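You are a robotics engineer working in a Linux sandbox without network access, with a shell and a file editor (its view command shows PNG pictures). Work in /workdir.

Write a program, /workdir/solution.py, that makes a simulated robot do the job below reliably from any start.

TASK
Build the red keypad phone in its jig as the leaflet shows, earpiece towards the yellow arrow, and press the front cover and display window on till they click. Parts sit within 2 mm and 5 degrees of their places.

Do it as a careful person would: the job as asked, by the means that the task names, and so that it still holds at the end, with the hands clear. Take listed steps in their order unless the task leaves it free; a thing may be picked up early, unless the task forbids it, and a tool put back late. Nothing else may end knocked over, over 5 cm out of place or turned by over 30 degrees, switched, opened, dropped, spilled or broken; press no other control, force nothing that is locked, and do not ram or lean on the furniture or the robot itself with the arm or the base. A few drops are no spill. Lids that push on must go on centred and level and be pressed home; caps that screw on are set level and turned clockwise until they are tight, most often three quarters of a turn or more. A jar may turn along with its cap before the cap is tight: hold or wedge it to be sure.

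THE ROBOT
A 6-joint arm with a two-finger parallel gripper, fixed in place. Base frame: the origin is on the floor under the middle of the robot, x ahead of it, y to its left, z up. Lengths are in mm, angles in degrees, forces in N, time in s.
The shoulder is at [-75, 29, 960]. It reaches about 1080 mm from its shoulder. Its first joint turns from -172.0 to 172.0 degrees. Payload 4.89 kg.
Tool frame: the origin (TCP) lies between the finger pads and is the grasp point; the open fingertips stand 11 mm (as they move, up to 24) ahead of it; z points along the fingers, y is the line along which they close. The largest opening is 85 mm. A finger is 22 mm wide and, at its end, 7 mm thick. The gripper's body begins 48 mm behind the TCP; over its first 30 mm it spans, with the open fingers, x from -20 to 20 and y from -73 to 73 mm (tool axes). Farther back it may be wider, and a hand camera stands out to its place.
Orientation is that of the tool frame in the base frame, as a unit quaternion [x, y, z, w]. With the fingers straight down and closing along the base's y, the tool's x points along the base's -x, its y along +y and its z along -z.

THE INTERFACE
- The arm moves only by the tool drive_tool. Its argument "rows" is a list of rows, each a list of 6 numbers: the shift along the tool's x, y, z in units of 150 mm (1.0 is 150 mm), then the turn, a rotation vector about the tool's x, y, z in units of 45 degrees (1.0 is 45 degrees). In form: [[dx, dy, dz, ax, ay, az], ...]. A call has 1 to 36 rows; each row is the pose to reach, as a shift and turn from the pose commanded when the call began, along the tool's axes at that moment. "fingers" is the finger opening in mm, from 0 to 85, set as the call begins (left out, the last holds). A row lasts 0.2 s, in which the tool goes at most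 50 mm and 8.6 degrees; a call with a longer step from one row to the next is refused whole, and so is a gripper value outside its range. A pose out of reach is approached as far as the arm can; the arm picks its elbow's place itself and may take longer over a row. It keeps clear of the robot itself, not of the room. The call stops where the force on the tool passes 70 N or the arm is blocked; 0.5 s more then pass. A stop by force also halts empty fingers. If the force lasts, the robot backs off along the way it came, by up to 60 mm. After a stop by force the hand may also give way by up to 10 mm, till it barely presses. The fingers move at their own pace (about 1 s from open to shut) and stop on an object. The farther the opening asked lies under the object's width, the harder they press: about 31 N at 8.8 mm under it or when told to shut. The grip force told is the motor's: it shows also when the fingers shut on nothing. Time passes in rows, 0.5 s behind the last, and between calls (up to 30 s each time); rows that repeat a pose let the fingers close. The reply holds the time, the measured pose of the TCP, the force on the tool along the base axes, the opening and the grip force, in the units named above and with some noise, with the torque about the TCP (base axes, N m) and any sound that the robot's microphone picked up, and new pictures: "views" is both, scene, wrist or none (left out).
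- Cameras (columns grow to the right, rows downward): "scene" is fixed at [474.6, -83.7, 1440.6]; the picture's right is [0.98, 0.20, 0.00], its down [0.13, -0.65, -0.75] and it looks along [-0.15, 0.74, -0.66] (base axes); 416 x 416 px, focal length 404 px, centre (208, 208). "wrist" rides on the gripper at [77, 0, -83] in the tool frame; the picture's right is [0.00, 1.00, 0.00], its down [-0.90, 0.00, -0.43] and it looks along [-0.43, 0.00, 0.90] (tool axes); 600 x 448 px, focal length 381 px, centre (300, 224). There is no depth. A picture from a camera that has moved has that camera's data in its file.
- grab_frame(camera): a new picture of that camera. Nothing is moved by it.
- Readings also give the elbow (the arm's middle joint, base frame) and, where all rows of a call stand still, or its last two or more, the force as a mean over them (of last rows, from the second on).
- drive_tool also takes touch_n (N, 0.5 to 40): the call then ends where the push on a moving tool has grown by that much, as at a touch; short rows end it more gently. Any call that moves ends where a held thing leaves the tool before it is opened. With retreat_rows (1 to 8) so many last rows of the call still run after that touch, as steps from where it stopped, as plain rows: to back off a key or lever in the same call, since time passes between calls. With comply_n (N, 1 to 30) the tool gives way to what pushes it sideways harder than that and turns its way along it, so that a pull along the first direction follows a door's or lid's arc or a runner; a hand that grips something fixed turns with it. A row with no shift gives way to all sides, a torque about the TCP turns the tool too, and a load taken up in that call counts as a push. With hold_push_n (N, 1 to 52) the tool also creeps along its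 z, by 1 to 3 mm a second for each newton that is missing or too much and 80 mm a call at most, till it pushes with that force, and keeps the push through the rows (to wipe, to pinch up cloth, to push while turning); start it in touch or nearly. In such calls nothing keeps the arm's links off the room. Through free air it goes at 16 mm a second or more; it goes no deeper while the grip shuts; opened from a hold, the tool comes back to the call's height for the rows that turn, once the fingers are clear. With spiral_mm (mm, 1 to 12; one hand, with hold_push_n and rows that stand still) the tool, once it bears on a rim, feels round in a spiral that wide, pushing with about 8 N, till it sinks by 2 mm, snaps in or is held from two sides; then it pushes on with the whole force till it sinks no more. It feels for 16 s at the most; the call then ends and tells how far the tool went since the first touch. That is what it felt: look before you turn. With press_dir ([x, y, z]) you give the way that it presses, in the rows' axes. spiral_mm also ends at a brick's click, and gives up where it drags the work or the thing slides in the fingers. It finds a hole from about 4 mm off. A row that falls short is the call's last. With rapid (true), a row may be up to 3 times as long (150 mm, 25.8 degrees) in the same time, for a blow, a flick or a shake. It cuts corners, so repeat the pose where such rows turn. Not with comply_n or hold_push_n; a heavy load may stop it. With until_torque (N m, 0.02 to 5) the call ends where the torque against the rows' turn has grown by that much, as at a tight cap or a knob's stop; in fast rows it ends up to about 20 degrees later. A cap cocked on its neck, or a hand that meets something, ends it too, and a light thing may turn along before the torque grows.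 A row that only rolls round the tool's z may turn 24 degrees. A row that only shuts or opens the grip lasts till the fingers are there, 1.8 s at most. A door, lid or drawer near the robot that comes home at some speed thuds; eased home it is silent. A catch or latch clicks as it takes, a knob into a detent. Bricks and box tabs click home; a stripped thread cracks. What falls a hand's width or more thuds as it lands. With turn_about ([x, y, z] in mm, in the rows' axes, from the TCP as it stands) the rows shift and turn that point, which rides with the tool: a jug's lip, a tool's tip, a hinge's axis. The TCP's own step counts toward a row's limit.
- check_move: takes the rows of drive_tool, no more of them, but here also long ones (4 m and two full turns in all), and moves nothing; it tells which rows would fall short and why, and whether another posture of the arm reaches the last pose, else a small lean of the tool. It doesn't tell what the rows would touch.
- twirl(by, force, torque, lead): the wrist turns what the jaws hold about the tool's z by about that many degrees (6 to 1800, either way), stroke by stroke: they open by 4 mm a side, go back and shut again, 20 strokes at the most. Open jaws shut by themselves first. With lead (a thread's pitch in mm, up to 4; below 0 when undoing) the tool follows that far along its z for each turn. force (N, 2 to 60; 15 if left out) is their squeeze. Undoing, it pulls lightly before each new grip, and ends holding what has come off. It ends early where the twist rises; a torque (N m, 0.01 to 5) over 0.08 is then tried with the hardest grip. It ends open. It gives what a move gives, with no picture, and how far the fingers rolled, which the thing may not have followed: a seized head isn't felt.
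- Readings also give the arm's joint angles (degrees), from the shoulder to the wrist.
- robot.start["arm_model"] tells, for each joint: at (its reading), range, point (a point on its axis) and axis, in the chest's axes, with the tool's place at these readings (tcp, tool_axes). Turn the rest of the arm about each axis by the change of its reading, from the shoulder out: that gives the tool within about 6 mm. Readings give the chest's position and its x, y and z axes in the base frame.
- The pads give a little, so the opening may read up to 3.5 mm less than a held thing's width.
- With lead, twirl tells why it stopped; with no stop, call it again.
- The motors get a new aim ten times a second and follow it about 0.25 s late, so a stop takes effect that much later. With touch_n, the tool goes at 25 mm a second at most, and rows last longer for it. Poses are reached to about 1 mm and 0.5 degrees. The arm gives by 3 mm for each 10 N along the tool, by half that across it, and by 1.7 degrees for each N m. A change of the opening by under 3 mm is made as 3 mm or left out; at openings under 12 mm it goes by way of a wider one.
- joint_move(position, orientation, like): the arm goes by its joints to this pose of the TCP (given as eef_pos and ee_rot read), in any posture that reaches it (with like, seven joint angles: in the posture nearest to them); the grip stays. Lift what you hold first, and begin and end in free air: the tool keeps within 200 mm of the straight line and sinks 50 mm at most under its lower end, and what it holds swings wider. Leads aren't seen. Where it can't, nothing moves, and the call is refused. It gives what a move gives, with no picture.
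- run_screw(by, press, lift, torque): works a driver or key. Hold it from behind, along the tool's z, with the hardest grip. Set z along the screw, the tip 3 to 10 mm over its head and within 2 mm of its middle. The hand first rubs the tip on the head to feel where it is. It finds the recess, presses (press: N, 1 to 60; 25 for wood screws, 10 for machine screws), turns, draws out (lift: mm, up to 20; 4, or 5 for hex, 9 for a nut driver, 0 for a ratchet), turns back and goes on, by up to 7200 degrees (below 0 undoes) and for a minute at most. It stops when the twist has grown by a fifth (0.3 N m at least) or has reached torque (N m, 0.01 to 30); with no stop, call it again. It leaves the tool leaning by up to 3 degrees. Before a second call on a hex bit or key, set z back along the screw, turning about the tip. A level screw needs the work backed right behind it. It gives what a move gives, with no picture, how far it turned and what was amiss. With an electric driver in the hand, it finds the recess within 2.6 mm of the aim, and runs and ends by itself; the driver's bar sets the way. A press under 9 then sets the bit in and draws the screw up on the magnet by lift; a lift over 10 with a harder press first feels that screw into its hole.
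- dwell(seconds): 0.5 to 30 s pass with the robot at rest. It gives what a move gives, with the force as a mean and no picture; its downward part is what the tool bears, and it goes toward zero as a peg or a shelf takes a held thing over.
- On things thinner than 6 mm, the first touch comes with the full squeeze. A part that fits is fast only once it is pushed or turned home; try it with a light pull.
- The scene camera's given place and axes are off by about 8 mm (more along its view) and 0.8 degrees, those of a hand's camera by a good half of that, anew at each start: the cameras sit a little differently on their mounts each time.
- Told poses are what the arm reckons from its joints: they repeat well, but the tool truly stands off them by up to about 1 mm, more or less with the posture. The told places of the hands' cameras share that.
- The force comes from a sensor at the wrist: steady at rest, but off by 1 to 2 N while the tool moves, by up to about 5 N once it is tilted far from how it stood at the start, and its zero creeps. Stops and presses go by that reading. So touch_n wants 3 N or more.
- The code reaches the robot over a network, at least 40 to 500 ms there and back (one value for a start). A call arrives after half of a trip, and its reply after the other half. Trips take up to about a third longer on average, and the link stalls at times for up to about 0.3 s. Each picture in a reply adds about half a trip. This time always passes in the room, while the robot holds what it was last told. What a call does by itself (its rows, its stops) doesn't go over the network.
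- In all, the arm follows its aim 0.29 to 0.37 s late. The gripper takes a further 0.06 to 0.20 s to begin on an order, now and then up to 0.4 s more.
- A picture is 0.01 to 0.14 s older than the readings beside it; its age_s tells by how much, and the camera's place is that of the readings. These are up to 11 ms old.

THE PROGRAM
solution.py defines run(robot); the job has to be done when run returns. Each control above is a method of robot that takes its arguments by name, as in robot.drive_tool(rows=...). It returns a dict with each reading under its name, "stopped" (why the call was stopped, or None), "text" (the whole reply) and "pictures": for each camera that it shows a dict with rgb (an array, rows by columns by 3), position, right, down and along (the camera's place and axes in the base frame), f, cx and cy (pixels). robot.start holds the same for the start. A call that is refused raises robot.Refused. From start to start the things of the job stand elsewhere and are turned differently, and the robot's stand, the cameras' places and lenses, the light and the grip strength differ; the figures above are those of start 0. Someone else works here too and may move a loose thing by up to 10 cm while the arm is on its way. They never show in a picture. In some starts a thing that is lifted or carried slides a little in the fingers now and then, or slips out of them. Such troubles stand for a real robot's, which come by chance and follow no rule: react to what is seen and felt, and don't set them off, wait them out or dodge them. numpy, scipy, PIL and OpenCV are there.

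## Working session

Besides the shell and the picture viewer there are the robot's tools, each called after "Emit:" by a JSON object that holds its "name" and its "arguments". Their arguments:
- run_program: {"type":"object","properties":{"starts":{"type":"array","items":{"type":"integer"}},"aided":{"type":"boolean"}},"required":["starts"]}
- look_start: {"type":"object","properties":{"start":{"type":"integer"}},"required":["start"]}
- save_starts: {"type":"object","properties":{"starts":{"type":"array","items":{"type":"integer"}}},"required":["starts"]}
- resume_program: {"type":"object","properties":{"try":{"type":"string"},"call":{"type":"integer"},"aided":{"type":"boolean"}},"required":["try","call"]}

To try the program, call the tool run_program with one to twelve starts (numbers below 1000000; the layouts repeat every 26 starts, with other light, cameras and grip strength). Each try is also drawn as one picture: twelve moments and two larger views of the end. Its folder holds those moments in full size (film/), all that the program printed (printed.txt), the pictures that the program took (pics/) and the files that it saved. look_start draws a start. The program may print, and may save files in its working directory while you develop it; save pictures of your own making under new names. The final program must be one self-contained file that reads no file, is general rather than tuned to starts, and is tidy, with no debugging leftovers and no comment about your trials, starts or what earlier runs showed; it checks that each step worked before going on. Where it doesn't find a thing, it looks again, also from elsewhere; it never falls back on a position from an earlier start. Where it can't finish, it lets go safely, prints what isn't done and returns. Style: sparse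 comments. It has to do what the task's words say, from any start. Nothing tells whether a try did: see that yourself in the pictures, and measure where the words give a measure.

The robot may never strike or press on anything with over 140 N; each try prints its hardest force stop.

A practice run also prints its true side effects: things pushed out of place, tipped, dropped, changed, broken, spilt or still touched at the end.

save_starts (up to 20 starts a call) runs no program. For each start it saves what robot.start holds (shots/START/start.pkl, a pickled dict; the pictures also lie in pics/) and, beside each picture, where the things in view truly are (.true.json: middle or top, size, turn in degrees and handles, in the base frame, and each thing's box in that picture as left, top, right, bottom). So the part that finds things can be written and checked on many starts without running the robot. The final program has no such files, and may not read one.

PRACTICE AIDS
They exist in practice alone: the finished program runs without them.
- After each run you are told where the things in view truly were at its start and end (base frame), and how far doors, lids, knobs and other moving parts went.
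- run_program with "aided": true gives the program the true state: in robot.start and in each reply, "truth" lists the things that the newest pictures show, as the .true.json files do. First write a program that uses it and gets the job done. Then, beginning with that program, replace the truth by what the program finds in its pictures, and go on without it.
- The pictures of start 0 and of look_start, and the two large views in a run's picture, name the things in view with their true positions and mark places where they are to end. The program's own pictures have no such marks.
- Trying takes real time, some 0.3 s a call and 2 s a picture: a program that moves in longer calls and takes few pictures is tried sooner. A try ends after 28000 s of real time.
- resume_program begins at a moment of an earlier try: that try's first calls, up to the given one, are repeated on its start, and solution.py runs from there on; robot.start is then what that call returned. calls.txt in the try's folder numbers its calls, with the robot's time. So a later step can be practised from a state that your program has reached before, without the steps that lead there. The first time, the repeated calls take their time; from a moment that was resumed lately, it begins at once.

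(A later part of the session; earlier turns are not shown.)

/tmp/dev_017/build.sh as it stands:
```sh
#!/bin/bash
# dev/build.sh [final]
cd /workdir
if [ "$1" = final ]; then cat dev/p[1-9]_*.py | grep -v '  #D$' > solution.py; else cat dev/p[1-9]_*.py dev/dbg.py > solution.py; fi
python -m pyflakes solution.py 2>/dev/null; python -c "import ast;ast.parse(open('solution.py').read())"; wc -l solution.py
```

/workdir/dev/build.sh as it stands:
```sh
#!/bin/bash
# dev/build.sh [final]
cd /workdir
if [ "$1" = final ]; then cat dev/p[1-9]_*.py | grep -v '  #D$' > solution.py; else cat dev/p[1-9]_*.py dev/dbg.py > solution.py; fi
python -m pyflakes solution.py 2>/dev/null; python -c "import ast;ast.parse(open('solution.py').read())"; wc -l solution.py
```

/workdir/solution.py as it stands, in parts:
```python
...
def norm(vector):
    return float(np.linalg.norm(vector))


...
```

```bash
cd /workdir; cut -c1-200 runs/060_start66/log.txt | grep -v "base"
```

```text
c0 p0   resync [-182.47   18.11   -1.37  -11.09  -21.46  -23.14]
c1 p0 == aerial block
c13 p6   inspect [ 304.47  843.34  753.83 | -0.03 -0.42  129.23] q0.39 [-191.27  -40.16    0.74] None [0.39]
c13 p6     by loudspeaker [-261.86  -40.15    1.08] 0.09
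c13 p6     by shaker motor [-212.4   -41.51   -1.95] 0.08
c13 p6     by circuit board [-197.06   -1.36   -0.51] 0.47
c13 p6     by display [-271.73  -49.1     1.97] 0.04
c13 p6     by key mat [-190.44   37.85   -3.14] 0.02
c13 p6     by front cover [-192.27   44.9    -4.39] 0.01
c13 p6     by display window [-192.07  -18.5    -3.84] 0.13
c13 p6   grasp [ -0.    -0.   -28.11] yaw 0.00 11 0 True 11 1.60 -0.86
c13 p6     by loudspeaker [-261.86  -40.15    1.08] 0.09
c13 p6     by shaker motor [-212.4   -41.51   -1.95] 0.08
c13 p6     by circuit board [-197.06   -1.36   -0.51] 0.47
c13 p6     by display [-271.73  -49.1     1.97] 0.04
c13 p6     by key mat [-190.44   37.85   -3.14] 0.02
c13 p6     by front cover [-192.27   44.9    -4.39] 0.01
c13 p6     by display window [-192.07  -18.5    -3.84] 0.13
c13 p6   drag [15.  0. -0.] [ 304.18  843.48  782.74 |  0.00 -0.00  -45.32]
c16 p6   dragged [ 10.72 -10.08   0.36] [-1.8, 1.1, 3.4]
c16 p6   resync [-0.26 -0.46  0.17  0.13 -0.27  0.04]
c17 p6   resync [ 0.37 -0.21  2.8  -0.17  0.19  0.  ]
c22 p8   inspect [ 313.84  831.59  750.91 | 21.30 -18.52  129.39] q0.27 [-176.32  -41.76   -2.15] None [0.27]
c22 p8     by loudspeaker [-265.54  -44.87   -3.47] 0.11
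c22 p8     by shaker motor [-203.28  -45.22   -6.33] 0.06
c22 p8     by circuit board [-184.56   -1.32   -0.43] 0.41
c22 p8     by display [-178.15  -20.62   -1.93] 0.28
c22 p8     by earpiece [-166.41   -1.55    0.29] 0.11
c22 p8     by key mat [-181.07  -64.1   -10.54] 0.03
c22 p8     by front cover [-187.6    59.33   -1.92] 0.01
c22 p8     by display window [-177.66  -65.21   -4.1 ] 0.11
c22 p8   grasp [ -4.04   6.29 -36.19] yaw 90.00 26.00 4 False 11 0.00 -12.04
c22 p8     by loudspeaker [-265.54  -44.87   -3.47] 0.11
c22 p8     by shaker motor [-203.28  -45.22   -6.33] 0.06
c22 p8     by circuit board [-184.56   -1.32   -0.43] 0.41
c22 p8     by display [-178.15  -20.62   -1.93] 0.28
c22 p8     by earpiece [-166.41   -1.55    0.29] 0.11
c22 p8     by key mat [-181.07  -64.1   -10.54] 0.03
c22 p8     by front cover [-187.6    59.33   -1.92] 0.01
c22 p8     by display window [-177.66  -65.21   -4.1 ] 0.11
c24 p9   spot [   0. -140.  -12.   -0.    0.   45.] 0.01
c27 p10   before [ 0.5  -0.08  0.01  0.    0.01 -1.46] s0.49 c0.47 v1.00
c29 p10   at False high -0.26
c30 p10   missed 23.60 0.00
aerial block: the fingers missed it
c30 p10   TROUBLE [ 324.90  830.50  785.80 | -18.18 18.02   44.29]
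c36 p12   inspect [ 313.10  833.32  748.31 | 13.21 -24.89  128.61] q0.24 [-178.06  -41.07   -4.75] None [0.24]
c44 p16   traces [(8.4, [-172.0, -11.0, -0.0]), (6.8, [-211.0, -30.0, -0.0]), (6.6, [-167.0, -17.0, -0.0]), (6.6, [-179.0, -41.0, -0.0]), (6.4, [-188.0, -36.0, -0.0]), (5.8, [-185.0, -37.0, -0.0])]
c48 p18   inspect [ 316.58  832.35  752.30 |  1.97 -13.99  129.11] q0.33 [-174.94  -39.28   -0.76] 0 [0.32 0.33 0.19 0.2  0.16]
c48 p18   hits [(0.67, [156.0, -67.0, -6.0]), (0.64, [157.0, -66.0, -6.0]), (0.55, [156.0, -66.0, -6.0]), (0.53, [-2.0, 3.0, -7.0]), (0.52, [-1.0, 6.0, -7.0])]
c48 p18     by loudspeaker [-264.22  -38.76   -1.22] 0.08
c48 p18     by shaker motor [-196.48  -44.07    3.82] 0.07
c48 p18     by circuit board [-184.43   -0.98   -0.06] 0.38
c48 p18     by display [-179.81  -17.85   -8.16] 0.19
c48 p18     by earpiece [-158.93  -40.25   -8.71] 0.19
c48 p18     by key mat [-181.28  -63.71  -10.75] 0.03
c48 p18     by front cover [-150.04   74.39   -5.85] 0.00
c48 p18     by display window [-181.97   17.62   -5.47] 0.05
c48 p18   grasp [-11.28   0.02 -27.5 ] yaw 0.00 10.80 16 False 6 2.80 2.86
c50 p19   spot [ -25. -140.  -12.   -0.    0.   80.] 0.01
c52 p20   before [ 0.24 -0.07  0.    0.   -0.01 -0.42] s0.63 c0.83 v0.93
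c54 p20   at False high 0.07
c56 p21   gripped 11.00 18.20 [ 1.97 -0.02  0.8  -0.01 -0.22 -0.  ] s0.48 c0.56 v0.53
c66 p23   inspect [ 347.87  653.86  739.90 |  0.05 -0.29   34.82] q0.47 [ -25.99 -142.55  -12.6 ] None [0.47]
c66 p23   grasp [  0.   0. -26.] yaw 0.00 11 0 True 11 3.80 5.01
c69 p24   before [-0.18 -0.03  0.    0.    0.1  -0.06] s0.61 c0.67 v1.00
c71 p24   at False high -0.28
c73 p25   gripped 10.60 17.30 [ 0.18  0.11 -0.34  0.03  0.13  0.01] s0.66 c0.45 v0.74
c76 p26   held [ 0.08  0.    0.01  0.    0.29 -0.01] s0.58 c0.04 v0.74 off [ 0.24  0.15 13.6  -0.08  0.45  0.  ]
c78 p27   held [0.08 0.01 0.01 0.   0.26 0.  ] s0.59 c0.12 v0.74 off [-0.42 -0.01  6.45 -0.02 -0.07 -0.04]
c79 p27   down [-0.4, -1.1, -1.0]
c80 p28   held [ 0.07 -0.    0.01  0.01  0.24 -0.  ] s0.59 c0.09 v0.74 off [-0.19  0.03  4.51 -0.03 -0.12  0.05]
c86 p30   inspect [ 434.54  696.86  754.61 |  2.49 -0.08  -45.02] q0.42 [  4.34 -50.65   2.02] None [0.42]
c86 p30   CHECK [-0.21  0.62  0.06  2.48 -0.08  0.29]
c88 p30   FEEL -0.54
done
```

```bash
cd /workdir; cat dev/x5.py; diff dev/x5.py dev/x7.py; nproc; awk 'length>120 && !/#D$/' dev/p*.py
```

```text
_put = Job.put_in
_R = {}
def put(self, step):
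    if 'rng' not in _R: _R['rng'] = np.random.default_rng(int(self.robot.start['pictures']['scene']['rgb'].astype(np.int64).sum()) if 'pictures' in self.robot.start and 'scene' in self.robot.start['pictures'] else 0)
    rng = _R['rng']
    if step.model.name in _R or rng.random() > CHANCE.get(step.model.name, 0.5):
        _R[step.model.name] = 1
        return _put(self, step)
    _R[step.model.name] = 1
    hand = self.hand
    seat, now = self.seat_of(step), hand.pose @ self.held
    way = (now - seat)[:3, 3] * (1, 1, 0)
    d = min(rng.uniform(0, 30) if rng.random() < 0.6 else rng.uniform(30, 110), norm(way))
    goal = shifted(seat, way / max(norm(way), 1) * d + np.r_[rng.uniform(-3, 3, 2), 0])
    goal[2, 3] = max(self.jig[2, 3] + 20, seat[2, 3] + step.hover + 7) + 2
    t = 500 / step.model.size.max()
    goal = goal @ rigid(turn=(*rng.uniform(-1, 1, 2) * min(t, 20), rng.uniform(-8, 8)))
    goal = hand.within_reach(goal @ inverse(self.held), goal[:3, 3]) @ self.held
    log('  DROP', twist(inverse(self.jig) @ goal))
    self.carry(goal)
    hand.holding = False
    hand.move(hand.aim, rest=1, fingers=hand.opening + 4)
    raise Slip('it slipped on purpose')
Job.put_in = put
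CHANCE = {'aerial block': 1, 'loudspeaker': 1, 'shaker motor': 1, 'earpiece': 1}
4c4
<     if 'rng' not in _R: _R['rng'] = np.random.default_rng(int(self.robot.start['pictures']['scene']['rgb'].astype(np.int64).sum()) if 'pictures' in self.robot.start and 'scene' in self.robot.start['pictures'] else 0)
---
>     if 'rng' not in _R: _R['rng'] = np.random.default_rng(int(self.robot.start['pictures']['scene']['rgb'].astype(np.int64).sum()))
6c6
<     if step.model.name in _R or rng.random() > CHANCE.get(step.model.name, 0.5):
---
>     if step.model.name in _R or rng.random() > CHANCE.get(step.model.name, 0.45):
12,15c12,15
<     way = (now - seat)[:3, 3] * (1, 1, 0)
<     d = min(rng.uniform(0, 30) if rng.random() < 0.6 else rng.uniform(30, 110), norm(way))
<     goal = shifted(seat, way / max(norm(way), 1) * d + np.r_[rng.uniform(-3, 3, 2), 0])
<     goal[2, 3] = max(self.jig[2, 3] + 20, seat[2, 3] + step.hover + 7) + 2
---
>     way = (seat - now)[:3, 3] * (1, 1, 0)
>     d = min(rng.uniform(0, 25) if rng.random() < 0.35 else rng.uniform(25, 130), norm(way))
>     goal = shifted(now, way / max(norm(way), 1) * d + np.r_[rng.uniform(-6, 6, 2), 0])
>     goal[2, 3] = self.jig[2, 3] + 22
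17c17
<     goal = goal @ rigid(turn=(*rng.uniform(-1, 1, 2) * min(t, 20), rng.uniform(-8, 8)))
---
>     goal = goal @ rigid(turn=(*rng.uniform(-1, 1, 2) * min(t, 20), rng.uniform(-25, 25)))
25c25
< CHANCE = {'aerial block': 1, 'loudspeaker': 1, 'shaker motor': 1, 'earpiece': 1}
---
> CHANCE = {'aerial block': .8, 'loudspeaker': .8, 'shaker motor': .8, 'earpiece': .6, 'back shell': .3}
2
```

```bash
cd /workdir; python3 - <<'E'
s=open('dev/x7.py').read()
s=s.replace("d = min(rng.uniform(0, 25) if rng.random() < 0.35 else rng.uniform(25, 130), norm(way))",
"u = rng.random(); d = norm(way) - rng.uniform(0, 30) if u < 0.35 else rng.uniform(0, 25) if u < 0.5 else rng.uniform(0, norm(way))")
s=s.replace("goal[2, 3] = self.jig[2, 3] + 22","goal[2, 3] = max(self.jig[2, 3] + 20, seat[2, 3] + step.hover + 7) + 2")
s=s.replace("CHANCE = {'aerial block': .8, 'loudspeaker': .8, 'shaker motor': .8, 'earpiece': .6, 'back shell': .3}","CHANCE = {'aerial block': .6, 'loudspeaker': .6, 'shaker motor': .6, 'earpiece': .6, 'back shell': .3}")
open('dev/x10.py','w').write(s)
E
dev/build.sh; cat dev/x10.py >> solution.py
```

```text
1732 solution.py
```

Emit:
{"name": "run_program", "arguments": {"starts": [71,72,73,74,75,76,77,78,79,80]}}

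```text
start 71: the program ran to its end; ended at 1160 s after 529 calls; force stops 0; side effects: none; picture: runs/061_start71/film.png
truly, at the start (base frame, mm): red back shell middle [66.0, 694.0, 746.0], turned 52.0 degrees; small white battery middle [248.0, 937.0, 755.0], turned -43.0 degrees; round loudspeaker middle [550.0, 442.0, 755.0], turned -73.0 degrees; orange aerial block middle [197.0, 882.0, 755.0], turned -43.0 degrees; blue shaker motor middle [502.0, 427.0, 755.0], turned -73.0 degrees; long green circuit board middle [275.0, 858.0, 754.0], turned -43.0 degrees; small display middle [492.0, 494.0, 754.0], turned -73.0 degrees; silver earpiece middle [174.0, 856.0, 754.0], turned -43.0 degrees; rubber key mat middle [571.0, 519.0, 756.0], turned -73.0 degrees; red front cover middle [506.0, 582.0, 749.0], turned -73.0 degrees; display window middle [609.0, 455.0, 754.0], turned -73.0 degrees; right phone parts board middle [532.0, 515.0, 746.0], turned -73.0 degrees
truly, at the end (base frame, mm): red back shell middle [431.0, 701.0, 758.0], turned -45.0 degrees; small display middle [449.0, 718.0, 764.0], turned -45.0 degrees; rubber key mat middle [415.0, 685.0, 766.0], turned -45.0 degrees; red front cover middle [431.0, 701.0, 764.0], turned -45.0 degrees; display window middle [448.0, 717.0, 769.0], turned -45.0 degrees; keypad phone leaflet middle [592.0, 868.0, 873.0], turned -51.0 degrees; left phone parts board middle [280.0, 853.0, 746.0], turned -43.0 degrees; right phone parts board middle [532.0, 515.0, 746.0], turned -73.0 degrees; blue pump cap middle [177.0, 952.0, 753.0], turned -45.0 degrees; green swab tube middle [115.0, 924.0, 777.0], turned -45.0 degrees; white spray pump middle [137.0, 991.0, 758.0], turned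 -45.0 degrees
back shell: it slipped on purpose
aerial block: it slipped on purpose
shaker motor: it slipped on purpose
display: it slipped on purpose
display: it slipped out of the fingers
key mat: it slipped out of the fingers
display window: it slipped on purpose
The phone is built.

start 72: the program ran to its end; ended at 1187 s after 632 calls; force stops 0; side effects: none; picture: runs/061_start72/film.png
truly, at the start (base frame, mm): red back shell middle [240.0, 780.0, 751.0], turned -46.0 degrees; small white battery middle [161.0, 919.0, 755.0], turned -46.0 degrees; round loudspeaker middle [428.0, 438.0, 755.0], turned -79.0 degrees; orange aerial block middle [107.0, 867.0, 755.0], turned -46.0 degrees; long green circuit board middle [183.0, 839.0, 754.0], turned -46.0 degrees; small display middle [376.0, 497.0, 754.0], turned -79.0 degrees; silver earpiece middle [82.0, 843.0, 754.0], turned -46.0 degrees; rubber key mat middle [458.0, 513.0, 756.0], turned -79.0 degrees; red front cover middle [400.0, 582.0, 749.0], turned -79.0 degrees; display window middle [488.0, 445.0, 754.0], turned -79.0 degrees
truly, at the end (base frame, mm): red back shell middle [361.0, 700.0, 758.0], turned -45.0 degrees; long green circuit board middle [362.0, 700.0, 762.0], turned -45.0 degrees; small display middle [378.0, 716.0, 764.0], turned -45.0 degrees; rubber key mat middle [345.0, 683.0, 766.0], turned -45.0 degrees; red front cover middle [361.0, 700.0, 764.0], turned -45.0 degrees; display window middle [378.0, 716.0, 769.0], turned -45.0 degrees; keypad phone leaflet middle [525.0, 888.0, 873.0], turned -35.0 degrees; right phone parts board middle [419.0, 513.0, 746.0], turned -79.0 degrees; left phone parts board middle [187.0, 835.0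, 746.0], turned -46.0 degrees; blue pump cap middle [106.0, 952.0, 753.0], turned -45.0 degrees; green swab tube middle [45.0, 924.0, 777.0], turned -45.0 degrees
back shell: it slipped on purpose
aerial block: it slipped on purpose
loudspeaker: it slipped on purpose
loudspeaker: it slipped out of the fingers
shaker motor: it slipped on purpose
circuit board: it slipped on purpose
earpiece: it slipped on purpose
display window: it slipped on purpose
The phone is built.

start 73: the program ran to its end; ended at 894 s after 489 calls; force stops 0; side effects: none; picture: runs/061_start73/film.png
truly, at the start (base frame, mm): red back shell middle [249.0, 805.0, 751.0], turned 163.0 degrees; small white battery middle [185.0, 992.0, 755.0], turned -39.0 degrees; round loudspeaker middle [505.0, 534.0, 755.0], turned -70.0 degrees; orange aerial block middle [138.0, 933.0, 755.0], turned -39.0 degrees; long green circuit board middle [217.0, 915.0, 754.0], turned -39.0 degrees; small display middle [444.0, 583.0, 754.0], turned -70.0 degrees; silver earpiece middle [116.0, 906.0, 754.0], turned -39.0 degrees; rubber key mat middle [521.0, 612.0, 756.0], turned -70.0 degrees; red front cover middle [454.0, 671.0, 749.0], turned -70.0 degrees; display window middle [563.0, 550.0, 754.0], turned -70.0 degrees
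truly, at the end (base frame, mm): red back shell middle [396.0, 807.0, 758.0], turned -45.0 degrees; small display middle [413.0, 824.0, 764.0], turned -45.0 degrees; rubber key mat middle [379.0, 791.0, 766.0], turned -45.0 degrees; red front cover middle [396.0, 807.0, 764.0], turned -45.0 degrees; display window middle [413.0, 823.0, 769.0], turned -45.0 degrees; keypad phone leaflet middle [573.0, 1001.0, 873.0], turned -55.0 degrees; left phone parts board middle [223.0, 910.0, 746.0], turned -39.0 degrees; right phone parts board middle [483.0, 606.0, 746.0], turned -70.0 degrees; blue pump cap middle [141.0, 1058.0, 753.0], turned -45.0 degrees; green swab tube middle [80.0, 1030.0, 777.0], turned -45.0 degrees
back shell: it slipped on purpose
loudspeaker: it slipped on purpose
key mat: it slipped on purpose
The phone is built.

start 74: the program ran to its end; ended at 983 s after 495 calls; force stops 0; side effects: none; picture: runs/061_start74/film.png
truly, at the start (base frame, mm): red back shell middle [212.0, 618.0, 746.0], turned 129.0 degrees; small white battery middle [111.0, 937.0, 755.0], turned -38.0 degrees; round loudspeaker middle [513.0, 493.0, 755.0], turned -44.0 degrees; orange aerial block middle [65.0, 878.0, 755.0], turned -38.0 degrees; blue shaker motor middle [479.0, 458.0, 755.0], turned -44.0 degrees; long green circuit board middle [144.0, 861.0, 754.0], turned -38.0 degrees; small display middle [437.0, 512.0, 754.0], turned -44.0 degrees; rubber key mat middle [495.0, 572.0, 756.0], turned -44.0 degrees; red front cover middle [404.0, 629.0, 749.0], turned 130.0 degrees; display window middle [559.0, 533.0, 754.0], turned -44.0 degrees; right phone parts board middle [463.0, 549.0, 746.0], turned -44.0 degrees
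truly, at the end (base frame, mm): red back shell middle [325.0, 736.0, 758.0], turned -45.0 degrees; small display middle [342.0, 752.0, 764.0], turned -45.0 degrees; rubber key mat middle [308.0, 719.0, 766.0], turned -45.0 degrees; red front cover middle [325.0, 736.0, 764.0], turned -45.0 degrees; display window middle [342.0, 753.0, 769.0], turned -45.0 degrees; keypad phone leaflet middle [433.0, 942.0, 873.0], turned -40.0 degrees; left phone parts board middle [150.0, 857.0, 746.0], turned -38.0 degrees; right phone parts board middle [463.0, 549.0, 746.0], turned -44.0 degrees; blue pump cap middle [71.0, 987.0, 753.0], turned -45.0 degrees; green swab tube middle [9.0, 960.0, 777.0], turned -45.0 degrees; white spray pump middle [31.0, 1027.0, 758.0], turned -45.0 degrees
aerial block: it slipped on purpose
loudspeaker: it slipped on purpose
front cover: it slipped on purpose
The phone is built.

start 75: the program ran to its end; ended at 999 s after 527 calls; force stops 0; side effects: none; picture: runs/061_start75/film.png
truly, at the start (base frame, mm): red back shell middle [209.0, 695.0, 751.0], turned 140.0 degrees; small white battery middle [83.0, 820.0, 755.0], turned -27.0 degrees; round loudspeaker middle [504.0, 443.0, 755.0], turned -49.0 degrees; orange aerial block middle [49.0, 753.0, 755.0], turned -27.0 degrees; blue shaker motor middle [466.0, 410.0, 755.0], turned -49.0 degrees; long green circuit board middle [130.0, 751.0, 754.0], turned -27.0 degrees; small display middle [430.0, 468.0, 754.0], turned -49.0 degrees; silver earpiece middle [33.0, 722.0, 754.0], turned -27.0 degrees; rubber key mat middle [493.0, 522.0, 756.0], turned -49.0 degrees; red front cover middle [408.0, 554.0, 749.0], turned -49.0 degrees; display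 window middle [553.0, 478.0, 754.0], turned -49.0 degrees
truly, at the end (base frame, mm): red back shell middle [360.0, 700.0, 758.0], turned -45.0 degrees; small display middle [378.0, 717.0, 764.0], turned -45.0 degrees; rubber key mat middle [344.0, 684.0, 766.0], turned -46.0 degrees; red front cover middle [360.0, 700.0, 764.0], turned -45.0 degrees; display window middle [377.0, 717.0, 769.0], turned -45.0 degrees; keypad phone leaflet middle [478.0, 899.0, 873.0], turned -43.0 degrees; right phone parts board middle [459.0, 503.0, 746.0], turned -49.0 degrees; left phone parts board middle [136.0, 748.0, 746.0], turned -27.0 degrees; blue pump cap middle [106.0, 952.0, 753.0], turned -45.0 degrees; green swab tube middle [45.0, 924.0, 777.0], turned -45.0 degrees; white spray pump middle [66.0, 991.0, 758.0], turned -45.0 degrees
battery: it slipped on purpose
aerial block: it slipped on purpose
loudspeaker: it slipped on purpose
shaker motor: it slipped on purpose
display: it slipped on purpose
display: it is no longer where it was seen
The phone is built.

start 76: the program ran to its end; ended at 1018 s after 545 calls; force stops 0; side effects: none; picture: runs/061_start76/film.png
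truly, at the start (base frame, mm): red back shell middle [242.0, 561.0, 746.0], turned -53.0 degrees; small white battery middle [258.0, 928.0, 755.0], turned -43.0 degrees; round loudspeaker middle [567.0, 428.0, 755.0], turned -55.0 degrees; orange aerial block middle [207.0, 873.0, 755.0], turned -43.0 degrees; blue shaker motor middle [526.0, 399.0, 755.0], turned -55.0 degrees; long green circuit board middle [284.0, 849.0, 754.0], turned -43.0 degrees; small display middle [495.0, 460.0, 754.0], turned -55.0 degrees; silver earpiece middle [183.0, 847.0, 754.0], turned -43.0 degrees; rubber key mat middle [563.0, 508.0, 756.0], turned -55.0 degrees; red front cover middle [482.0, 548.0, 749.0], turned -55.0 degrees; display window middle [619.0, 458.0, 754.0], turned -55.0 degrees; right phone parts board middle [528.0, 492.0, 746.0], turned -55.0 degrees
truly, at the end (base frame, mm): red back shell middle [431.0, 701.0, 758.0], turned -45.0 degrees; long green circuit board middle [431.0, 701.0, 762.0], turned -45.0 degrees; small display middle [448.0, 718.0, 764.0], turned -45.0 degrees; rubber key mat middle [415.0, 685.0, 766.0], turned -45.0 degrees; red front cover middle [431.0, 701.0, 764.0], turned -44.0 degrees; display window middle [448.0, 718.0, 769.0], turned -44.0 degrees; keypad phone leaflet middle [638.0, 824.0, 873.0], turned -45.0 degrees; left phone parts board middle [289.0, 844.0, 746.0], turned -43.0 degrees; right phone parts board middle [528.0, 492.0, 746.0], turned -55.0 degrees; blue pump cap middle [176.0, 952.0, 753.0], turned -45.0 degrees; green swab tube middle [115.0, 924.0, 777.0], turned -45.0 degrees
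back shell: it is no longer where it was seen
loudspeaker: it slipped on purpose
shaker motor: it slipped on purpose
earpiece: it slipped on purpose
The phone is built.

start 77: the program ran to its end; ended at 1392 s after 707 calls; force stops 0; side effects: none; picture: runs/061_start77/film.png
truly, at the start (base frame, mm): red back shell middle [375.0, 572.0, 746.0], turned 128.0 degrees; small white battery middle [300.0, 861.0, 755.0], turned -61.0 degrees; round loudspeaker middle [631.0, 423.0, 755.0], turned -69.0 degrees; orange aerial block middle [234.0, 825.0, 755.0], turned -61.0 degrees; blue shaker motor middle [584.0, 405.0, 755.0], turned -69.0 degrees; long green circuit board middle [300.0, 777.0, 754.0], turned -61.0 degrees; small display middle [569.0, 472.0, 754.0], turned -69.0 degrees; silver earpiece middle [204.0, 808.0, 754.0], turned -61.0 degrees; rubber key mat middle [646.0, 502.0, 756.0], turned -69.0 degrees; red front cover middle [551.0, 600.0, 748.0], turned 114.0 degrees; display window middle [688.0, 440.0, 754.0], turned -69.0 degrees
truly, at the end (base frame, mm): red back shell middle [502.0, 700.0, 758.0], turned -45.0 degrees; small display middle [518.0, 716.0, 764.0], turned -45.0 degrees; rubber key mat middle [485.0, 684.0, 766.0], turned -45.0 degrees; red front cover middle [502.0, 700.0, 764.0], turned -46.0 degrees; display window middle [518.0, 716.0, 769.0], turned -46.0 degrees; keypad phone leaflet middle [722.0, 798.0, 873.0], turned -45.0 degrees; left phone parts board middle [303.0, 771.0, 746.0], turned -61.0 degrees; right phone parts board middle [608.0, 495.0, 746.0], turned -69.0 degrees; blue pump cap middle [247.0, 952.0, 753.0], turned -45.0 degrees; green swab tube middle [186.0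, 924.0, 777.0], turned -45.0 degrees
aerial block: it slipped on purpose
shaker motor: it slipped on purpose
display: it slipped on purpose
earpiece: it slipped on purpose
key mat: it slipped on purpose
front cover: it slipped on purpose
display window: it slipped on purpose
display window: something is in the way of the fingers
display window: the fingers missed it
display window: something is in the way of the fingers
display window: something is in the way of the fingers
display window: something is in the way of the fingers
The phone is built.

start 78: the program ran to its end; ended at 1160 s after 538 calls; force stops 0; side effects: none; picture: runs/061_start78/film.png
truly, at the start (base frame, mm): red back shell middle [310.0, 631.0, 751.0], turned 174.0 degrees; small white battery middle [214.0, 782.0, 755.0], turned -42.0 degrees; round loudspeaker middle [634.0, 424.0, 755.0], turned -47.0 degrees; orange aerial block middle [164.0, 727.0, 755.0], turned -42.0 degrees; blue shaker motor middle [598.0, 390.0, 755.0], turned -47.0 degrees; long green circuit board middle [241.0, 703.0, 754.0], turned -42.0 degrees; small display middle [559.0, 447.0, 754.0], turned -47.0 degrees; silver earpiece middle [140.0, 701.0, 754.0], turned -42.0 degrees; rubber key mat middle [619.0, 503.0, 756.0], turned -47.0 degrees; red front cover middle [534.0, 532.0, 749.0], turned -47.0 degrees; display window middle [681.0, 462.0, 754.0], turned -47.0 degrees; right phone parts board middle [587.0, 482.0, 746.0], turned -47.0 degrees
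truly, at the end (base frame, mm): red back shell middle [467.0, 665.0, 758.0], turned -45.0 degrees; small display middle [484.0, 682.0, 764.0], turned -44.0 degrees; rubber key mat middle [450.0, 649.0, 766.0], turned -45.0 degrees; red front cover middle [467.0, 665.0, 764.0], turned -45.0 degrees; display window middle [483.0, 682.0, 769.0], turned -45.0 degrees; keypad phone leaflet middle [622.0, 815.0, 873.0], turned -49.0 degrees; right phone parts board middle [587.0, 482.0, 746.0], turned -47.0 degrees; left phone parts board middle [247.0, 699.0, 746.0], turned -42.0 degrees; blue pump cap middle [212.0, 916.0, 753.0], turned -45.0 degrees; green swab tube middle [151.0, 889.0, 777.0], turned -45.0 degrees; white spray pump middle [173.0, 956.0, 758.0], turned -45.0 degrees
battery: it slipped on purpose
aerial block: it slipped on purpose
loudspeaker: it slipped on purpose
circuit board: it slipped on purpose
front cover: it slipped on purpose
display window: it slipped on purpose
The phone is built.

start 79: the program ran to its end; ended at 1236 s after 705 calls; force stops 0; side effects: none; picture: runs/061_start79/film.png
truly, at the start (base frame, mm): red back shell middle [433.0, 786.0, 751.0], turned -48.0 degrees; small white battery middle [368.0, 943.0, 755.0], turned -59.0 degrees; round loudspeaker middle [673.0, 502.0, 755.0], turned -59.0 degrees; orange aerial block middle [304.0, 905.0, 755.0], turned -59.0 degrees; blue shaker motor middle [630.0, 477.0, 755.0], turned -59.0 degrees; long green circuit board middle [371.0, 860.0, 754.0], turned -59.0 degrees; small display middle [604.0, 540.0, 754.0], turned -59.0 degrees; silver earpiece middle [274.0, 887.0, 754.0], turned -59.0 degrees; rubber key mat middle [675.0,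 583.0, 756.0], turned -59.0 degrees; red front cover middle [598.0, 629.0, 749.0], turned -59.0 degrees; display window middle [727.0, 529.0, 754.0], turned -59.0 degrees; right phone parts board middle [639.0, 569.0, 746.0], turned -59.0 degrees
truly, at the end (base frame, mm): red back shell middle [537.0, 736.0, 758.0], turned -45.0 degrees; long green circuit board middle [537.0, 736.0, 762.0], turned -45.0 degrees; small display middle [554.0, 752.0, 764.0], turned -45.0 degrees; rubber key mat middle [521.0, 719.0, 766.0], turned -44.0 degrees; red front cover middle [537.0, 736.0, 764.0], turned -45.0 degrees; display window middle [554.0, 753.0, 769.0], turned -45.0 degrees; keypad phone leaflet middle [763.0, 809.0, 873.0], turned -46.0 degrees; right phone parts board middle [639.0, 569.0, 746.0], turned -59.0 degrees; left phone parts board middle [375.0, 854.0, 746.0], turned -59.0 degrees; blue pump cap middle [283.0, 987.0, 753.0], turned -45.0 degrees; green swab tube middle [221.0, 960.0, 777.0], turned -45.0 degrees; white spray pump middle [243.0, 1027.0, 758.0], turned -45.0 degrees
back shell: it slipped on purpose
battery: it slipped on purpose
aerial block: it slipped on purpose
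aerial block: the fingers missed it
shaker motor: it slipped on purpose
earpiece: it slipped on purpose
earpiece: it slipped out of the fingers
front cover: it slipped on purpose
display window: it slipped on purpose
The phone is built.

start 80: the program ran to its end; ended at 998 s after 495 calls; force stops 0; side effects: none; picture: runs/061_start80/film.png
truly, at the start (base frame, mm): red back shell middle [250.0, 756.0, 750.0], turned 163.0 degrees; small white battery middle [176.0, 994.0, 755.0], turned -31.0 degrees; round loudspeaker middle [578.0, 567.0, 755.0], turned -28.0 degrees; orange aerial block middle [137.0, 930.0, 755.0], turned -31.0 degrees; long green circuit board middle [218.0, 922.0, 754.0], turned -31.0 degrees; small display middle [500.0, 563.0, 754.0], turned -28.0 degrees; silver earpiece middle [119.0, 900.0, 754.0], turned -31.0 degrees; rubber key mat middle [538.0, 636.0, 756.0], turned -28.0 degrees; red front cover middle [448.0, 635.0, 749.0], turned -28.0 degrees; display window middle [611.0, 617.0, 754.0], turned -28.0 degrees; right phone parts board middle [514.0, 606.0, 746.0], turned -28.0 degrees
truly, at the end (base frame, mm): red back shell middle [396.0, 807.0, 758.0], turned -45.0 degrees; long green circuit board middle [396.0, 806.0, 762.0], turned -45.0 degrees; small display middle [413.0, 823.0, 764.0], turned -45.0 degrees; rubber key mat middle [380.0, 790.0, 766.0], turned -45.0 degrees; red front cover middle [396.0, 807.0, 764.0], turned -45.0 degrees; display window middle [413.0, 823.0, 769.0], turned -45.0 degrees; keypad phone leaflet middle [568.0, 1011.0, 873.0], turned -55.0 degrees; left phone parts board middle [224.0, 918.0, 746.0], turned -31.0 degrees; right phone parts board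 middle [514.0, 606.0, 746.0], turned -28.0 degrees; blue pump cap middle [141.0, 1058.0, 753.0], turned -45.0 degrees; green swab tube middle [80.0, 1030.0, 777.0], turned -45.0 degrees; white spray pump middle [102.0, 1097.0, 758.0], turned -45.0 degrees
aerial block: it slipped on purpose
display: it slipped on purpose
front cover: it slipped on purpose
The phone is built.
```

```bash
cd /workdir; cat dev/ver.py | head -40; grep -c . runs/061_*/log.txt; grep -n "DISLODGED\|swept\|nudged\|cpu" runs/061_*/log.txt | cut -c1-170; sed -n '/== display window/,$p' runs/061_start77/log.txt | grep -v "base\|  by " | cut -c1-170
```

```text
import sys,glob,json,cv2,numpy as np
exec(open('/workdir/dev/final_052.py').read())
rows=[[],[],[]]
for a in sys.argv[1:]:
    run,x,y=a.split(':');jig=frame(float(x),float(y),752,-45)
    fs=sorted(glob.glob(f'/workdir/runs/{run}/pics/*_wrist.png'),key=lambda s:int(s.split('/')[-1].split('_')[0]))
    g=np.dstack(np.meshgrid(np.arange(-40,40,.5),np.arange(90,-80,-.5),8.0))
    best=[None]*3
    for f in fs:
        j=json.load(open(f[:-4]+'.json'));j['rgb']=cv2.imread(f)[...,::-1];v=View(j)
        d=norm(v.camera[:3,3]-jig[:3,3])
        if not(140<d<330) or not v.inside(v.project(place(jig,np.c_[rect(40,90),[8]*4]))).all(): continue
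        im=v.sample(v.project(place(jig,g)))
        def n(t,x0,x1,y0,y1): return (likeness(im[2*(90-y1):2*(90-y0),2*(x0+40):2*(x1+40)],t)>.5).mean()
        if n('blue',-5,35,10,48)>.015 and n('white',-15,15,-35,5)>.15 and n('green',-20,20,-60,60)<.02 and n('red',-20,20,44,58)>.3: best[0]=im
        if n('dark',-15,15,-40,-15)>.2 and n('red',-15,15,46,56)<.2 and n('red',-15,15,-56,-46)<.3 and n('yellow',-15,15,66,89)>.02: best[1]=im
        if n('red',-24,24,46,60)>.5 and n('dark',-15,15,-40,-15)>.3: best[2]=im
    for r,b in zip(rows,best):
        b=np.zeros((340,160,3)) if b is None else b
        b=np.ascontiguousarray(b.clip(0,255).astype(np.uint8)[...,::-1]);cv2.putText(b,run.split('start')[1],(2,14),0,.5,(0,0,255),1);r.append(b)
cv2.imwrite('/tmp/a.png',np.vstack([np.hstack(r) for r in rows]))
runs/061_start71/log.txt:312
runs/061_start72/log.txt:371
runs/061_start73/log.txt:282
runs/061_start74/log.txt:296
runs/061_start75/log.txt:321
runs/061_start76/log.txt:310
runs/061_start77/log.txt:392
runs/061_start78/log.txt:318
runs/061_start79/log.txt:414
runs/061_start80/log.txt:286
runs/061_start71/log.txt:146:c281 p100   nudged -0.11 [0.4, 0.2, 0.1]
runs/061_start71/log.txt:312:c529 p179 cpu 232.13
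runs/061_start72/log.txt:67:c128 p45   nudged 1.09 [-2.4, -8.6, 25.4]
runs/061_start72/log.txt:72:c137 p47   nudged 1.40 [1.3, -0.2, 1.5]
runs/061_start72/log.txt:77:c146 p49   nudged 1.79 [-0.6, -4.1, 12.4]
runs/061_start72/log.txt:82:c155 p51   nudged 1.19 [-0.8, -7.4, 22.8]
runs/061_start72/log.txt:371:c632 p201 cpu 219.95
runs/061_start73/log.txt:282:c489 p165 cpu 167.67
runs/061_start74/log.txt:296:c495 p165 cpu 233.19
runs/061_start75/log.txt:321:c527 p177 cpu 180.44
runs/061_start76/log.txt:310:c545 p187 cpu 212.75
runs/061_start77/log.txt:392:c707 p230 cpu 283.56
runs/061_start78/log.txt:318:c538 p177 cpu 208.93
runs/061_start79/log.txt:18:c54 p19   nudged 1.79 [1.3, -1.1, 5.0]
runs/061_start79/log.txt:23:c65 p21   swept [1. 0. 0.] [ 0.74 -0.42 -0.15] [0.7, -0.1, 0.5]
runs/061_start79/log.txt:27:c74 p23   nudged 0.70 [1.5, -0.1, 3.3]
runs/061_start79/log.txt:32:c86 p25   swept [-1.  0.  0.] [-0.5   0.14 -0.06] [0.0, 0.0, 0.1]
runs/061_start79/log.txt:414:c705 p224 cpu 224.89
runs/061_start80/log.txt:286:c495 p164 cpu 180.77
c524 p174 == display window
c524 p174   hits [(0.71, [315.0, -52.0, 0.0]), (0.49, [238.0, -40.0, 0.0]), (0.21, [213.0, -115.0, 0.0])]
c528 p176   inspect [ 688.43  439.91  751.94 | -0.28 -0.01  111.03] q0.41 [315.97 -51.59   0.29] None [0.41]
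c528 p176   grasp [  0.    0.  -22.5] yaw -90.00 40 0 True 11 3.00 4.85
c530 p177   before [-0.02  0.23  0.03  0.2   0.05 -0.12] s0.66 c0.83 v1.00
c533 p177   at False high -0.70
c535 p178   gripped 40.10 19.90 [ 0.33 -0.11 -0.44 -0.27 -0.37  0.34] s0.63 c0.73 v0.87
c536 p178   DROP [ 27.66  21.73  28.51  -7.27  -5.18 -44.21]
display window: it slipped on purpose
c538 p178   TROUBLE [ 539.00  698.60  802.40 | -7.52 -5.21 -179.42]
c544 p180   inspect [ 515.60  683.66  764.44 |  6.49 -0.68  162.50] q0.10 [21.28 -2.09 12.63] None [0.1]
c552 p184   traces []
c554 p185   hits [(0.4, [52.0, 28.0, -12.0]), (0.4, [54.0, 23.0, -0.0]), (0.39, [-7.0, -18.0, -12.0]), (0.32, [-4.0, -18.0, 0.0])]
c558 p187   inspect [ 554.60  684.14  740.98 | -14.95 -23.39   89.85] q0.34 [ 48.47  25.86 -10.86] None [0.34]
c558 p187   grasp [ -0.52 -17.23 -25.45] yaw 90.00 40.00 12 False 11 1.00 -5.90
c560 p188   spot [  -0. -140.  -12.    0.    0.   90.] 0.01
c563 p189   before [-1.09  0.49 -0.   -0.02  0.02 -1.02] s0.47 c0.51 v0.50
c565 p189   at True high 5.03
display window: something is in the way of the fingers
c565 p189   TROUBLE [ 564.50  673.70  773.50 | -23.51 -25.71  -13.34]
c572 p191   inspect [ 554.85  684.43  740.35 | 18.37 24.22  -89.29] q0.35 [ 48.44  26.24 -11.49] None [0.35]
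c572 p191   grasp [ -9.41  -7.23 -42.14] yaw -90.00 40 0 True 11 0.00 -11.50
c574 p192   before [-0.49 -0.02 -0.   -0.02 -0.03  0.67] s0.54 c0.45 v0.44
c576 p192   at False high 0.15
c578 p192   missed 34.30 1.20
display window: the fingers missed it
c578 p192   TROUBLE [ 547.30  674.80  783.60 | 23.65 18.79  173.05]
c588 p196   hits [(0.38, [50.0, 25.0, -0.0]), (0.34, [-3.0, 2.0, -0.0]), (0.33, [-13.0, -46.0, 0.0]), (0.32, [-3.0, -6.0, 0.0]), (0.24, [-3.0, -20.0, 0.0])]
c592 p198   inspect [ 522.68  712.97  768.01 |  8.50 14.90   50.65] q0.25 [ 5.51 23.61 16.16] None [0.25]
c596 p200   inspect [ 555.26  689.00  741.15 | 28.52 -21.27    2.82] q0.32 [ 45.49  29.75 -10.7 ] None [0.32]
c596 p200   grasp [ 16.7   -0.59 -25.01] yaw 0.00 42.00 12 False 6 1.00 -5.96
c598 p201   spot [  -0. -140.  -12.    0.    0.    0.] 0.01
c601 p202   before [ 0.07 -0.15  0.   -0.    0.01  0.58] s0.45 c0.60 v0.44
c603 p202   at True high 7.07
display window: something is in the way of the fingers
c603 p202   TROUBLE [ 563.70  677.00  774.60 | -28.26 -31.78   -3.82]
c610 p204   inspect [ 555.13  688.63  741.44 | 28.64 -19.83    3.64] q0.33 [ 45.66  29.41 -10.4 ] None [0.33]
c610 p204   grasp [ 16.63  -0.54 -24.94] yaw 180.00 42.00 -12 False 6 1.00 -6.96
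c612 p205   spot [  -0. -140.  -12.    0.    0.    0.] 0.01
c614 p206   before [ 0.44  0.96 -0.01  0.04  0.09 -0.3 ] s0.46 c0.29 v0.45
c616 p206   at True high 6.72
display window: something is in the way of the fingers
c616 p206   TROUBLE [ 564.60  678.00  774.80 | 28.44 30.11  176.58]
c622 p208   inspect [ 555.30  689.49  741.12 | 30.20 -22.18    2.31] q0.32 [ 45.18  30.13 -10.72] None [0.32]
c622 p208   grasp [ 16.46  -0.28 -24.45] yaw 0.00 42.00 12 False 3 1.40 -5.28
c624 p209   spot [  -0. -140.  -12.    0.    0.    0.] 0.01
c627 p210   before [ 0.17 -0.29  0.   -0.01  0.01  0.08] s0.50 c0.56 v0.37
c629 p210   at True high 9.28
display window: something is in the way of the fingers
c629 p210   TROUBLE [ 563.50  676.60  775.70 | -30.30 -31.98   -5.17]
c636 p212   inspect [ 559.21  677.72  749.40 | 11.41 -19.35  101.17] q0.50 [56.27 24.61 -2.43] None [0.5]
c636 p212   grasp [  0.     0.   -22.21] yaw 0.00 42.00 0 False 11 3.00 3.62
c636 p212   drag [ 0. 15. -0.] [ 560.02  676.89  776.35 |  0.00 -0.00  -45.13]
c639 p212   dragged [10.18 10.41  2.35] [-1.8, -2.7, 4.2]
c639 p212   resync [-0.17  0.49  0.32 -0.23 -0.03 -0.07]
c640 p212   resync [-0.28 -0.72  2.3   0.15  0.06  0.  ]
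c645 p214   inspect [ 569.19  687.19  749.45 | -11.20 19.13  -78.28] q0.50 [56.6  38.36 -2.4 ] None [0.5]
c645 p214   grasp [  0.     0.   -22.21] yaw 0.00 42.00 0 False 11 3.00 3.62
c645 p214   drag [ 0. 15. -0.] [ 569.99  686.37  776.41 |  0.00 -0.00  -45.13]
c648 p214   dragged [10.71  9.93  2.49] [-0.4, -2.3, 3.8]
c648 p214   resync [ 0.45  0.41  0.02  0.    0.   -0.07]
c649 p214   resync [-0.5  -0.78  2.    0.    0.    0.  ]
c654 p216   inspect [ 578.46  692.99  748.14 | -7.05 20.78  -66.71] q0.50 [59.03 49.02 -3.72] None [0.5]
c654 p216   grasp [  2.     0.   -22.21] yaw 0.00 42.00 0 False 11 3.00 3.53
c656 p217   spot [  -0. -140.  -12.    0.    0.    0.] 0.01
c658 p218   before [-0.24 -0.18  0.02 -0.03  0.08 -0.08] s0.66 c0.75 v1.00
c661 p218   at False high -0.32
c663 p219   gripped 42.00 20.00 [ 0.13 -0.05  0.34 -0.21 -0.2   0.22] s0.64 c0.80 v0.85
c672 p221   inspect [ 402.74  601.88  740.14 | -0.18  0.62  134.94] q0.40 [  -0.37 -139.8   -11.53] None [0.4]
c672 p221   grasp [  0.   -0.  -22.6] yaw -90.00 40 0 True 11 2.80 4.38
c674 p222   before [-0.12 -0.06  0.03  0.17 -0.02 -0.25] s0.68 c0.72 v1.00
c676 p222   at False high -0.28
c678 p223   gripped 40.10 20.00 [ 0.51 -0.03  0.05 -0.03 -0.1   0.09] s0.64 c0.94 v0.87
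c681 p224   held [ 0.   -0.01 -0.01  0.01  0.01 -0.07] s0.64 c0.90 v0.87 off [ 0.1  -0.19 11.47  0.19  0.02  0.13]
c683 p225   held [-0.   -0.03  0.01 -0.02  0.01  0.04] s0.64 c0.89 v0.87 off [ 0.46  0.7   4.59 -0.21 -0.14 -0.15]
c685 p226   held [-0.02 -0.03  0.   -0.03 -0.01  0.  ] s0.67 c0.85 v0.87 off [ 0.27  0.61  4.39 -0.23 -0.18 -0.19]
c687 p227   held [-0.02 -0.01  0.   -0.01  0.04  0.05] s0.62 c0.92 v0.87 off [-0.18 -0.61  4.37  0.26  0.17 -0.1 ]
c688 p227   down [0.1, 0.5, 1.2]
c689 p228   held [-0.02 -0.01  0.   -0.01  0.02  0.04] s0.64 c0.89 v0.87 off [-0.13  0.38  1.66  0.24  0.11 -0.14]
c695 p230   inspect [ 518.03  716.62  768.64 |  0.01 -0.03  -45.82] q0.54 [-0.35 22.89 16.79] None [0.54]
c695 p230   CHECK [-0.27 -0.06  1.67 -0.13 -0.05 -0.16]
c697 p230   FEEL 1.29
c698 p230   press -0.20 [-0.2, -0.3, 3.4] []
c699 p230   press -0.50 [-0.6, -0.5, 6.9] []
c700 p230   press -0.50 [0.3, -0.1, 10.3] []
c701 p230   press -0.60 [-0.7, -0.5, 13.1] []
c702 p230   press -0.80 [-0.1, -0.7, 15.2] []
c703 p230    SOUND ['heard: snap']
c703 p230   press -1.80 [-0.8, -2.1, 17.4] ['heard: snap']
c704 p230   press -1.90 [-2.4, -2.5, 20.7] []
The phone is built.
c707 p230 cpu 283.56
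```

```bash
cd /workdir; sed -n 56,112p runs/061_start72/log.txt | grep -v "base\|  by " | cut -c1-170; sed -n 10,45p runs/061_start79/log.txt | cut -c1-170; python3 dev/ver.py 061_start71:431:701 061_start72:361:700 061_start73:396:807 061_start74:325:736 061_start75:360:700 061_start76:431:701 061_start77:502:700 061_start78:467:665 061_start79:537:736 061_start80:396:807
```

```text
c109 p41   grasp [  0.   0. -26.] yaw 0.00 11 0 True 11 3.80 5.01
c111 p42   before [ 0.07  0.14 -0.   -0.   -0.05  0.14] s0.65 c0.67 v1.00
c113 p42   at False high -0.17
c115 p43   gripped 11.20 17.60 [ 0.53 -0.07 -0.41 -0.02 -0.11 -0.  ] s0.63 c0.14 v0.76
c116 p43   DROP [  1.09 -48.58  22.03  16.29  16.09  -1.27]
aerial block: it slipped on purpose
c118 p43   TROUBLE [ 327.60  655.00  797.70 | -15.83 16.19  -44.02]
c124 p45   inspect [ 327.13  658.08  756.82 | -0.57 -1.13  126.12] q0.37 [  5.11 -53.58   4.75] None [0.37]
c124 p45   CHECK [-0.41 -3.03  2.87  0.67  1.09 -8.89]
c126 p45   FEEL 2.37
c128 p45   nudged 1.09 [-2.4, -8.6, 25.4]
c133 p47   inspect [ 329.11  661.03  755.23 |  0.45  6.42  -45.93] q0.49 [  4.42 -50.09   3.16] None [0.49]
c133 p47   CHECK [-0.36  0.3   1.29  0.51  6.43 -1.01]
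c135 p47   FEEL 1.98
c137 p47   nudged 1.40 [1.3, -0.2, 1.5]
c142 p49   inspect [ 328.97  661.20  755.30 |  0.37  6.49  -46.13] q0.49 [  4.21 -50.07   3.24] None [0.49]
c142 p49   CHECK [-0.36  0.26  1.37  0.45  6.5  -1.09]
c144 p49   FEEL 1.89
c146 p49   nudged 1.79 [-0.6, -4.1, 12.4]
c151 p51   inspect [ 328.55  661.68  755.18 |  0.44  8.50  -45.49] q0.49 [  3.56 -50.03   3.11] None [0.49]
c151 p51   CHECK [-0.99  0.3   1.24  0.49  8.53 -0.43]
c153 p51   FEEL 2.19
c155 p51   nudged 1.19 [-0.8, -7.4, 22.8]
c160 p53   inspect [ 328.40  661.83  755.17 |  0.30  7.77  -46.06] q0.48 [  3.35 -50.03   3.11] None [0.48]
c160 p53   grasp [ -5.97  -0.01 -28.61] yaw 0.00 11.00 8 False 11 2.00 1.17
c160 p53   drag [-15.   0.   0.] [ 333.83  656.32  784.70 |  0.00 -0.00  -45.08]
c163 p53   dragged [ 0.17 -0.12 -0.1 ] [-0.7, -3.1, 10.0]
c163 p53   resync [ 0.23  0.08  0.1  -0.08  0.03  0.07]
c168 p55   inspect [ 325.44  664.90  755.68 |  0.36  7.29  -46.32] q0.38 [ -0.91 -49.96   3.62] None [0.38]
c168 p55   grasp [ -5.9   -0.01 -28.22] yaw 0.00 11.00 8 False 11 2.40 2.11
c170 p56   spot [   0. -140.  -12.    0.    0.    0.] 0.01
c172 p57   before [-0.1  -0.11  0.   -0.    0.01 -0.33] s0.68 c0.79 v1.00
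c174 p57   at False high 0.26
c176 p58   gripped 10.80 17.90 [ 0.64 -0.06  0.11 -0.06 -0.08  0.21] s0.59 c0.34 v0.77
c185 p60   inspect [ 263.02  601.88  739.49 |  0.11 -0.36  -45.32] q0.52 [  -0.38 -138.66  -12.52] None [0.52]
c185 p60   grasp [  0.   0. -26.] yaw 0.00 11 0 True 11 3.80 5.01
c187 p61   before [ 0.16 -0.09  0.    0.01 -0.07 -0.39] s0.61 c0.78 v1.00
c189 p61   at False high 0.15
c191 p62   gripped 11.20 17.80 [ 0.02 -0.07 -0.14 -0.03  0.24  0.05] s0.64 c0.17 v0.76
c194 p63   held [-0.01  0.02  0.01 -0.02  0.25 -0.03] s0.63 c0.21 v0.76 off [ 0.42  0.02 13.68 -0.23  0.17  0.18]
c196 p64   held [-0.01  0.02  0.01 -0.02  0.23 -0.04] s0.62 c0.27 v0.76 off [ 0.49  0.06  5.89  0.15 -0.17 -0.41]
c198 p65   held [-0.01  0.02  0.01 -0.01  0.22 -0.02] s0.63 c0.26 v0.76 off [-0.43 -0.07  6.63  0.17 -0.17  0.15]
c199 p65   down [0.4, -0.3, 1.1]
c200 p66   held [-0.01  0.02  0.01 -0.01  0.23 -0.03] s0.63 c0.25 v0.76 off [-0.24  0.01  4.46  0.13 -0.16  0.21]
c206 p68   inspect [ 328.94  660.56  754.03 |  0.90  0.12  -46.20] q0.50 [  4.62 -50.55   1.96] None [0.5]
c206 p68   CHECK [ 0.08  0.04  0.16  0.91  0.16 -1.11]
c39 p16   at False high -0.72
c41 p17   gripped 53.90 20.10 [-0.05  0.09 -0.09  0.19  0.21  0.16] s0.60 c0.63 v0.96
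c42 p17   DROP [ 0.38 -2.46 22.    1.63  0.47 -9.25]
back shell: it slipped on purpose
c44 p17   TROUBLE [ 535.80  732.60  797.10 |  0.96  1.88 -144.02]
c50 p19   inspect [ 535.98  733.73  756.81 | -0.14 -0.29  -53.13] q0.48 [ 0.08 -2.1   4.84] None [0.48]
c50 p19   CHECK [ 0.08 -2.1   4.84 -0.23 -0.28 -8.07]
c52 p19   FEEL 4.35
c54 p19   nudged 1.79 [1.3, -1.1, 5.0]
c59 p21   inspect [ 538.07  734.67  756.80 | -0.07 -0.27  -52.25] q0.49 [0.89 0.05 4.83] None [0.49]
c59 p21   CHECK [ 0.89  0.05  4.83 -0.16 -0.27 -7.19]
c61 p21   FEEL 4.65
c64 p21   at False high -0.55
c65 p21   swept [1. 0. 0.] [ 0.74 -0.42 -0.15] [0.7, -0.1, 0.5]
c70 p23   inspect [ 534.48  738.58  754.54 | -0.46  5.18  -48.79] q0.49 [-4.41  0.27  2.57] None [0.49]
c70 p23   CHECK [-4.41  0.27  2.57 -0.36  5.19 -3.71]
c72 p23   FEEL 2.55
c74 p23   nudged 0.70 [1.5, -0.1, 3.3]
c79 p25   inspect [ 534.98  738.18  754.47 | -0.38  5.23  -48.44] q0.49 [-3.77  0.34  2.5 ] None [0.49]
c79 p25   CHECK [-3.77  0.34  2.5  -0.3   5.24 -3.36]
c81 p25   FEEL 2.35
c84 p25   at False high 0.24
c86 p25   swept [-1.  0.  0.] [-0.5   0.14 -0.06] [0.0, 0.0, 0.1]
c91 p27   inspect [ 537.65  734.92  751.81 | -0.21  0.01  -45.08] q0.48 [ 0.42 -0.08 -0.16] None [0.48]
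c91 p27   grasp [  0.    0.  -22.8] yaw -90.00 54 0 True 11 5.00 5.25
c93 p28   before [-0.06 -0.04  0.08  0.28  0.    0.02] s0.62 c0.66 v0.99
c96 p28   at False high -0.59
c98 p29   gripped 53.90 20.10 [ 0.49  0.07 -0.62  0.12 -0.18 -0.03] s0.62 c0.66 v0.96
c101 p30   held [ 0.   -0.03  0.02 -0.03 -0.06  0.01] s0.61 c0.65 v0.96 off [ 0.14  0.65 14.12 -0.06 -0.21  0.02]
c103 p31   held [ 0.   -0.05  0.02 -0.17 -0.05  0.01] s0.61 c0.65 v0.96 off [ 0.36 -0.28  6.98 -0.2  -0.16  0.02]
c104 p31   down [-0.4, 0.1, 3.8]
c105 p32   held [ 0.   -0.01  0.03 -0.03 -0.08  0.  ] s0.62 c0.67 v0.96 off [-0.48 -0.43 -0.02 -0.04 -0.1   0.02]
c111 p34   inspect [ 536.89  735.42  751.84 | -0.13 -0.21  -45.08] q0.47 [-0.48 -0.26 -0.14] None [0.47]
c111 p34   CHECK [-0.48 -0.26 -0.14 -0.2  -0.22 -0.02]
c113 p34   FEEL -0.65
c114 p34 == battery
```

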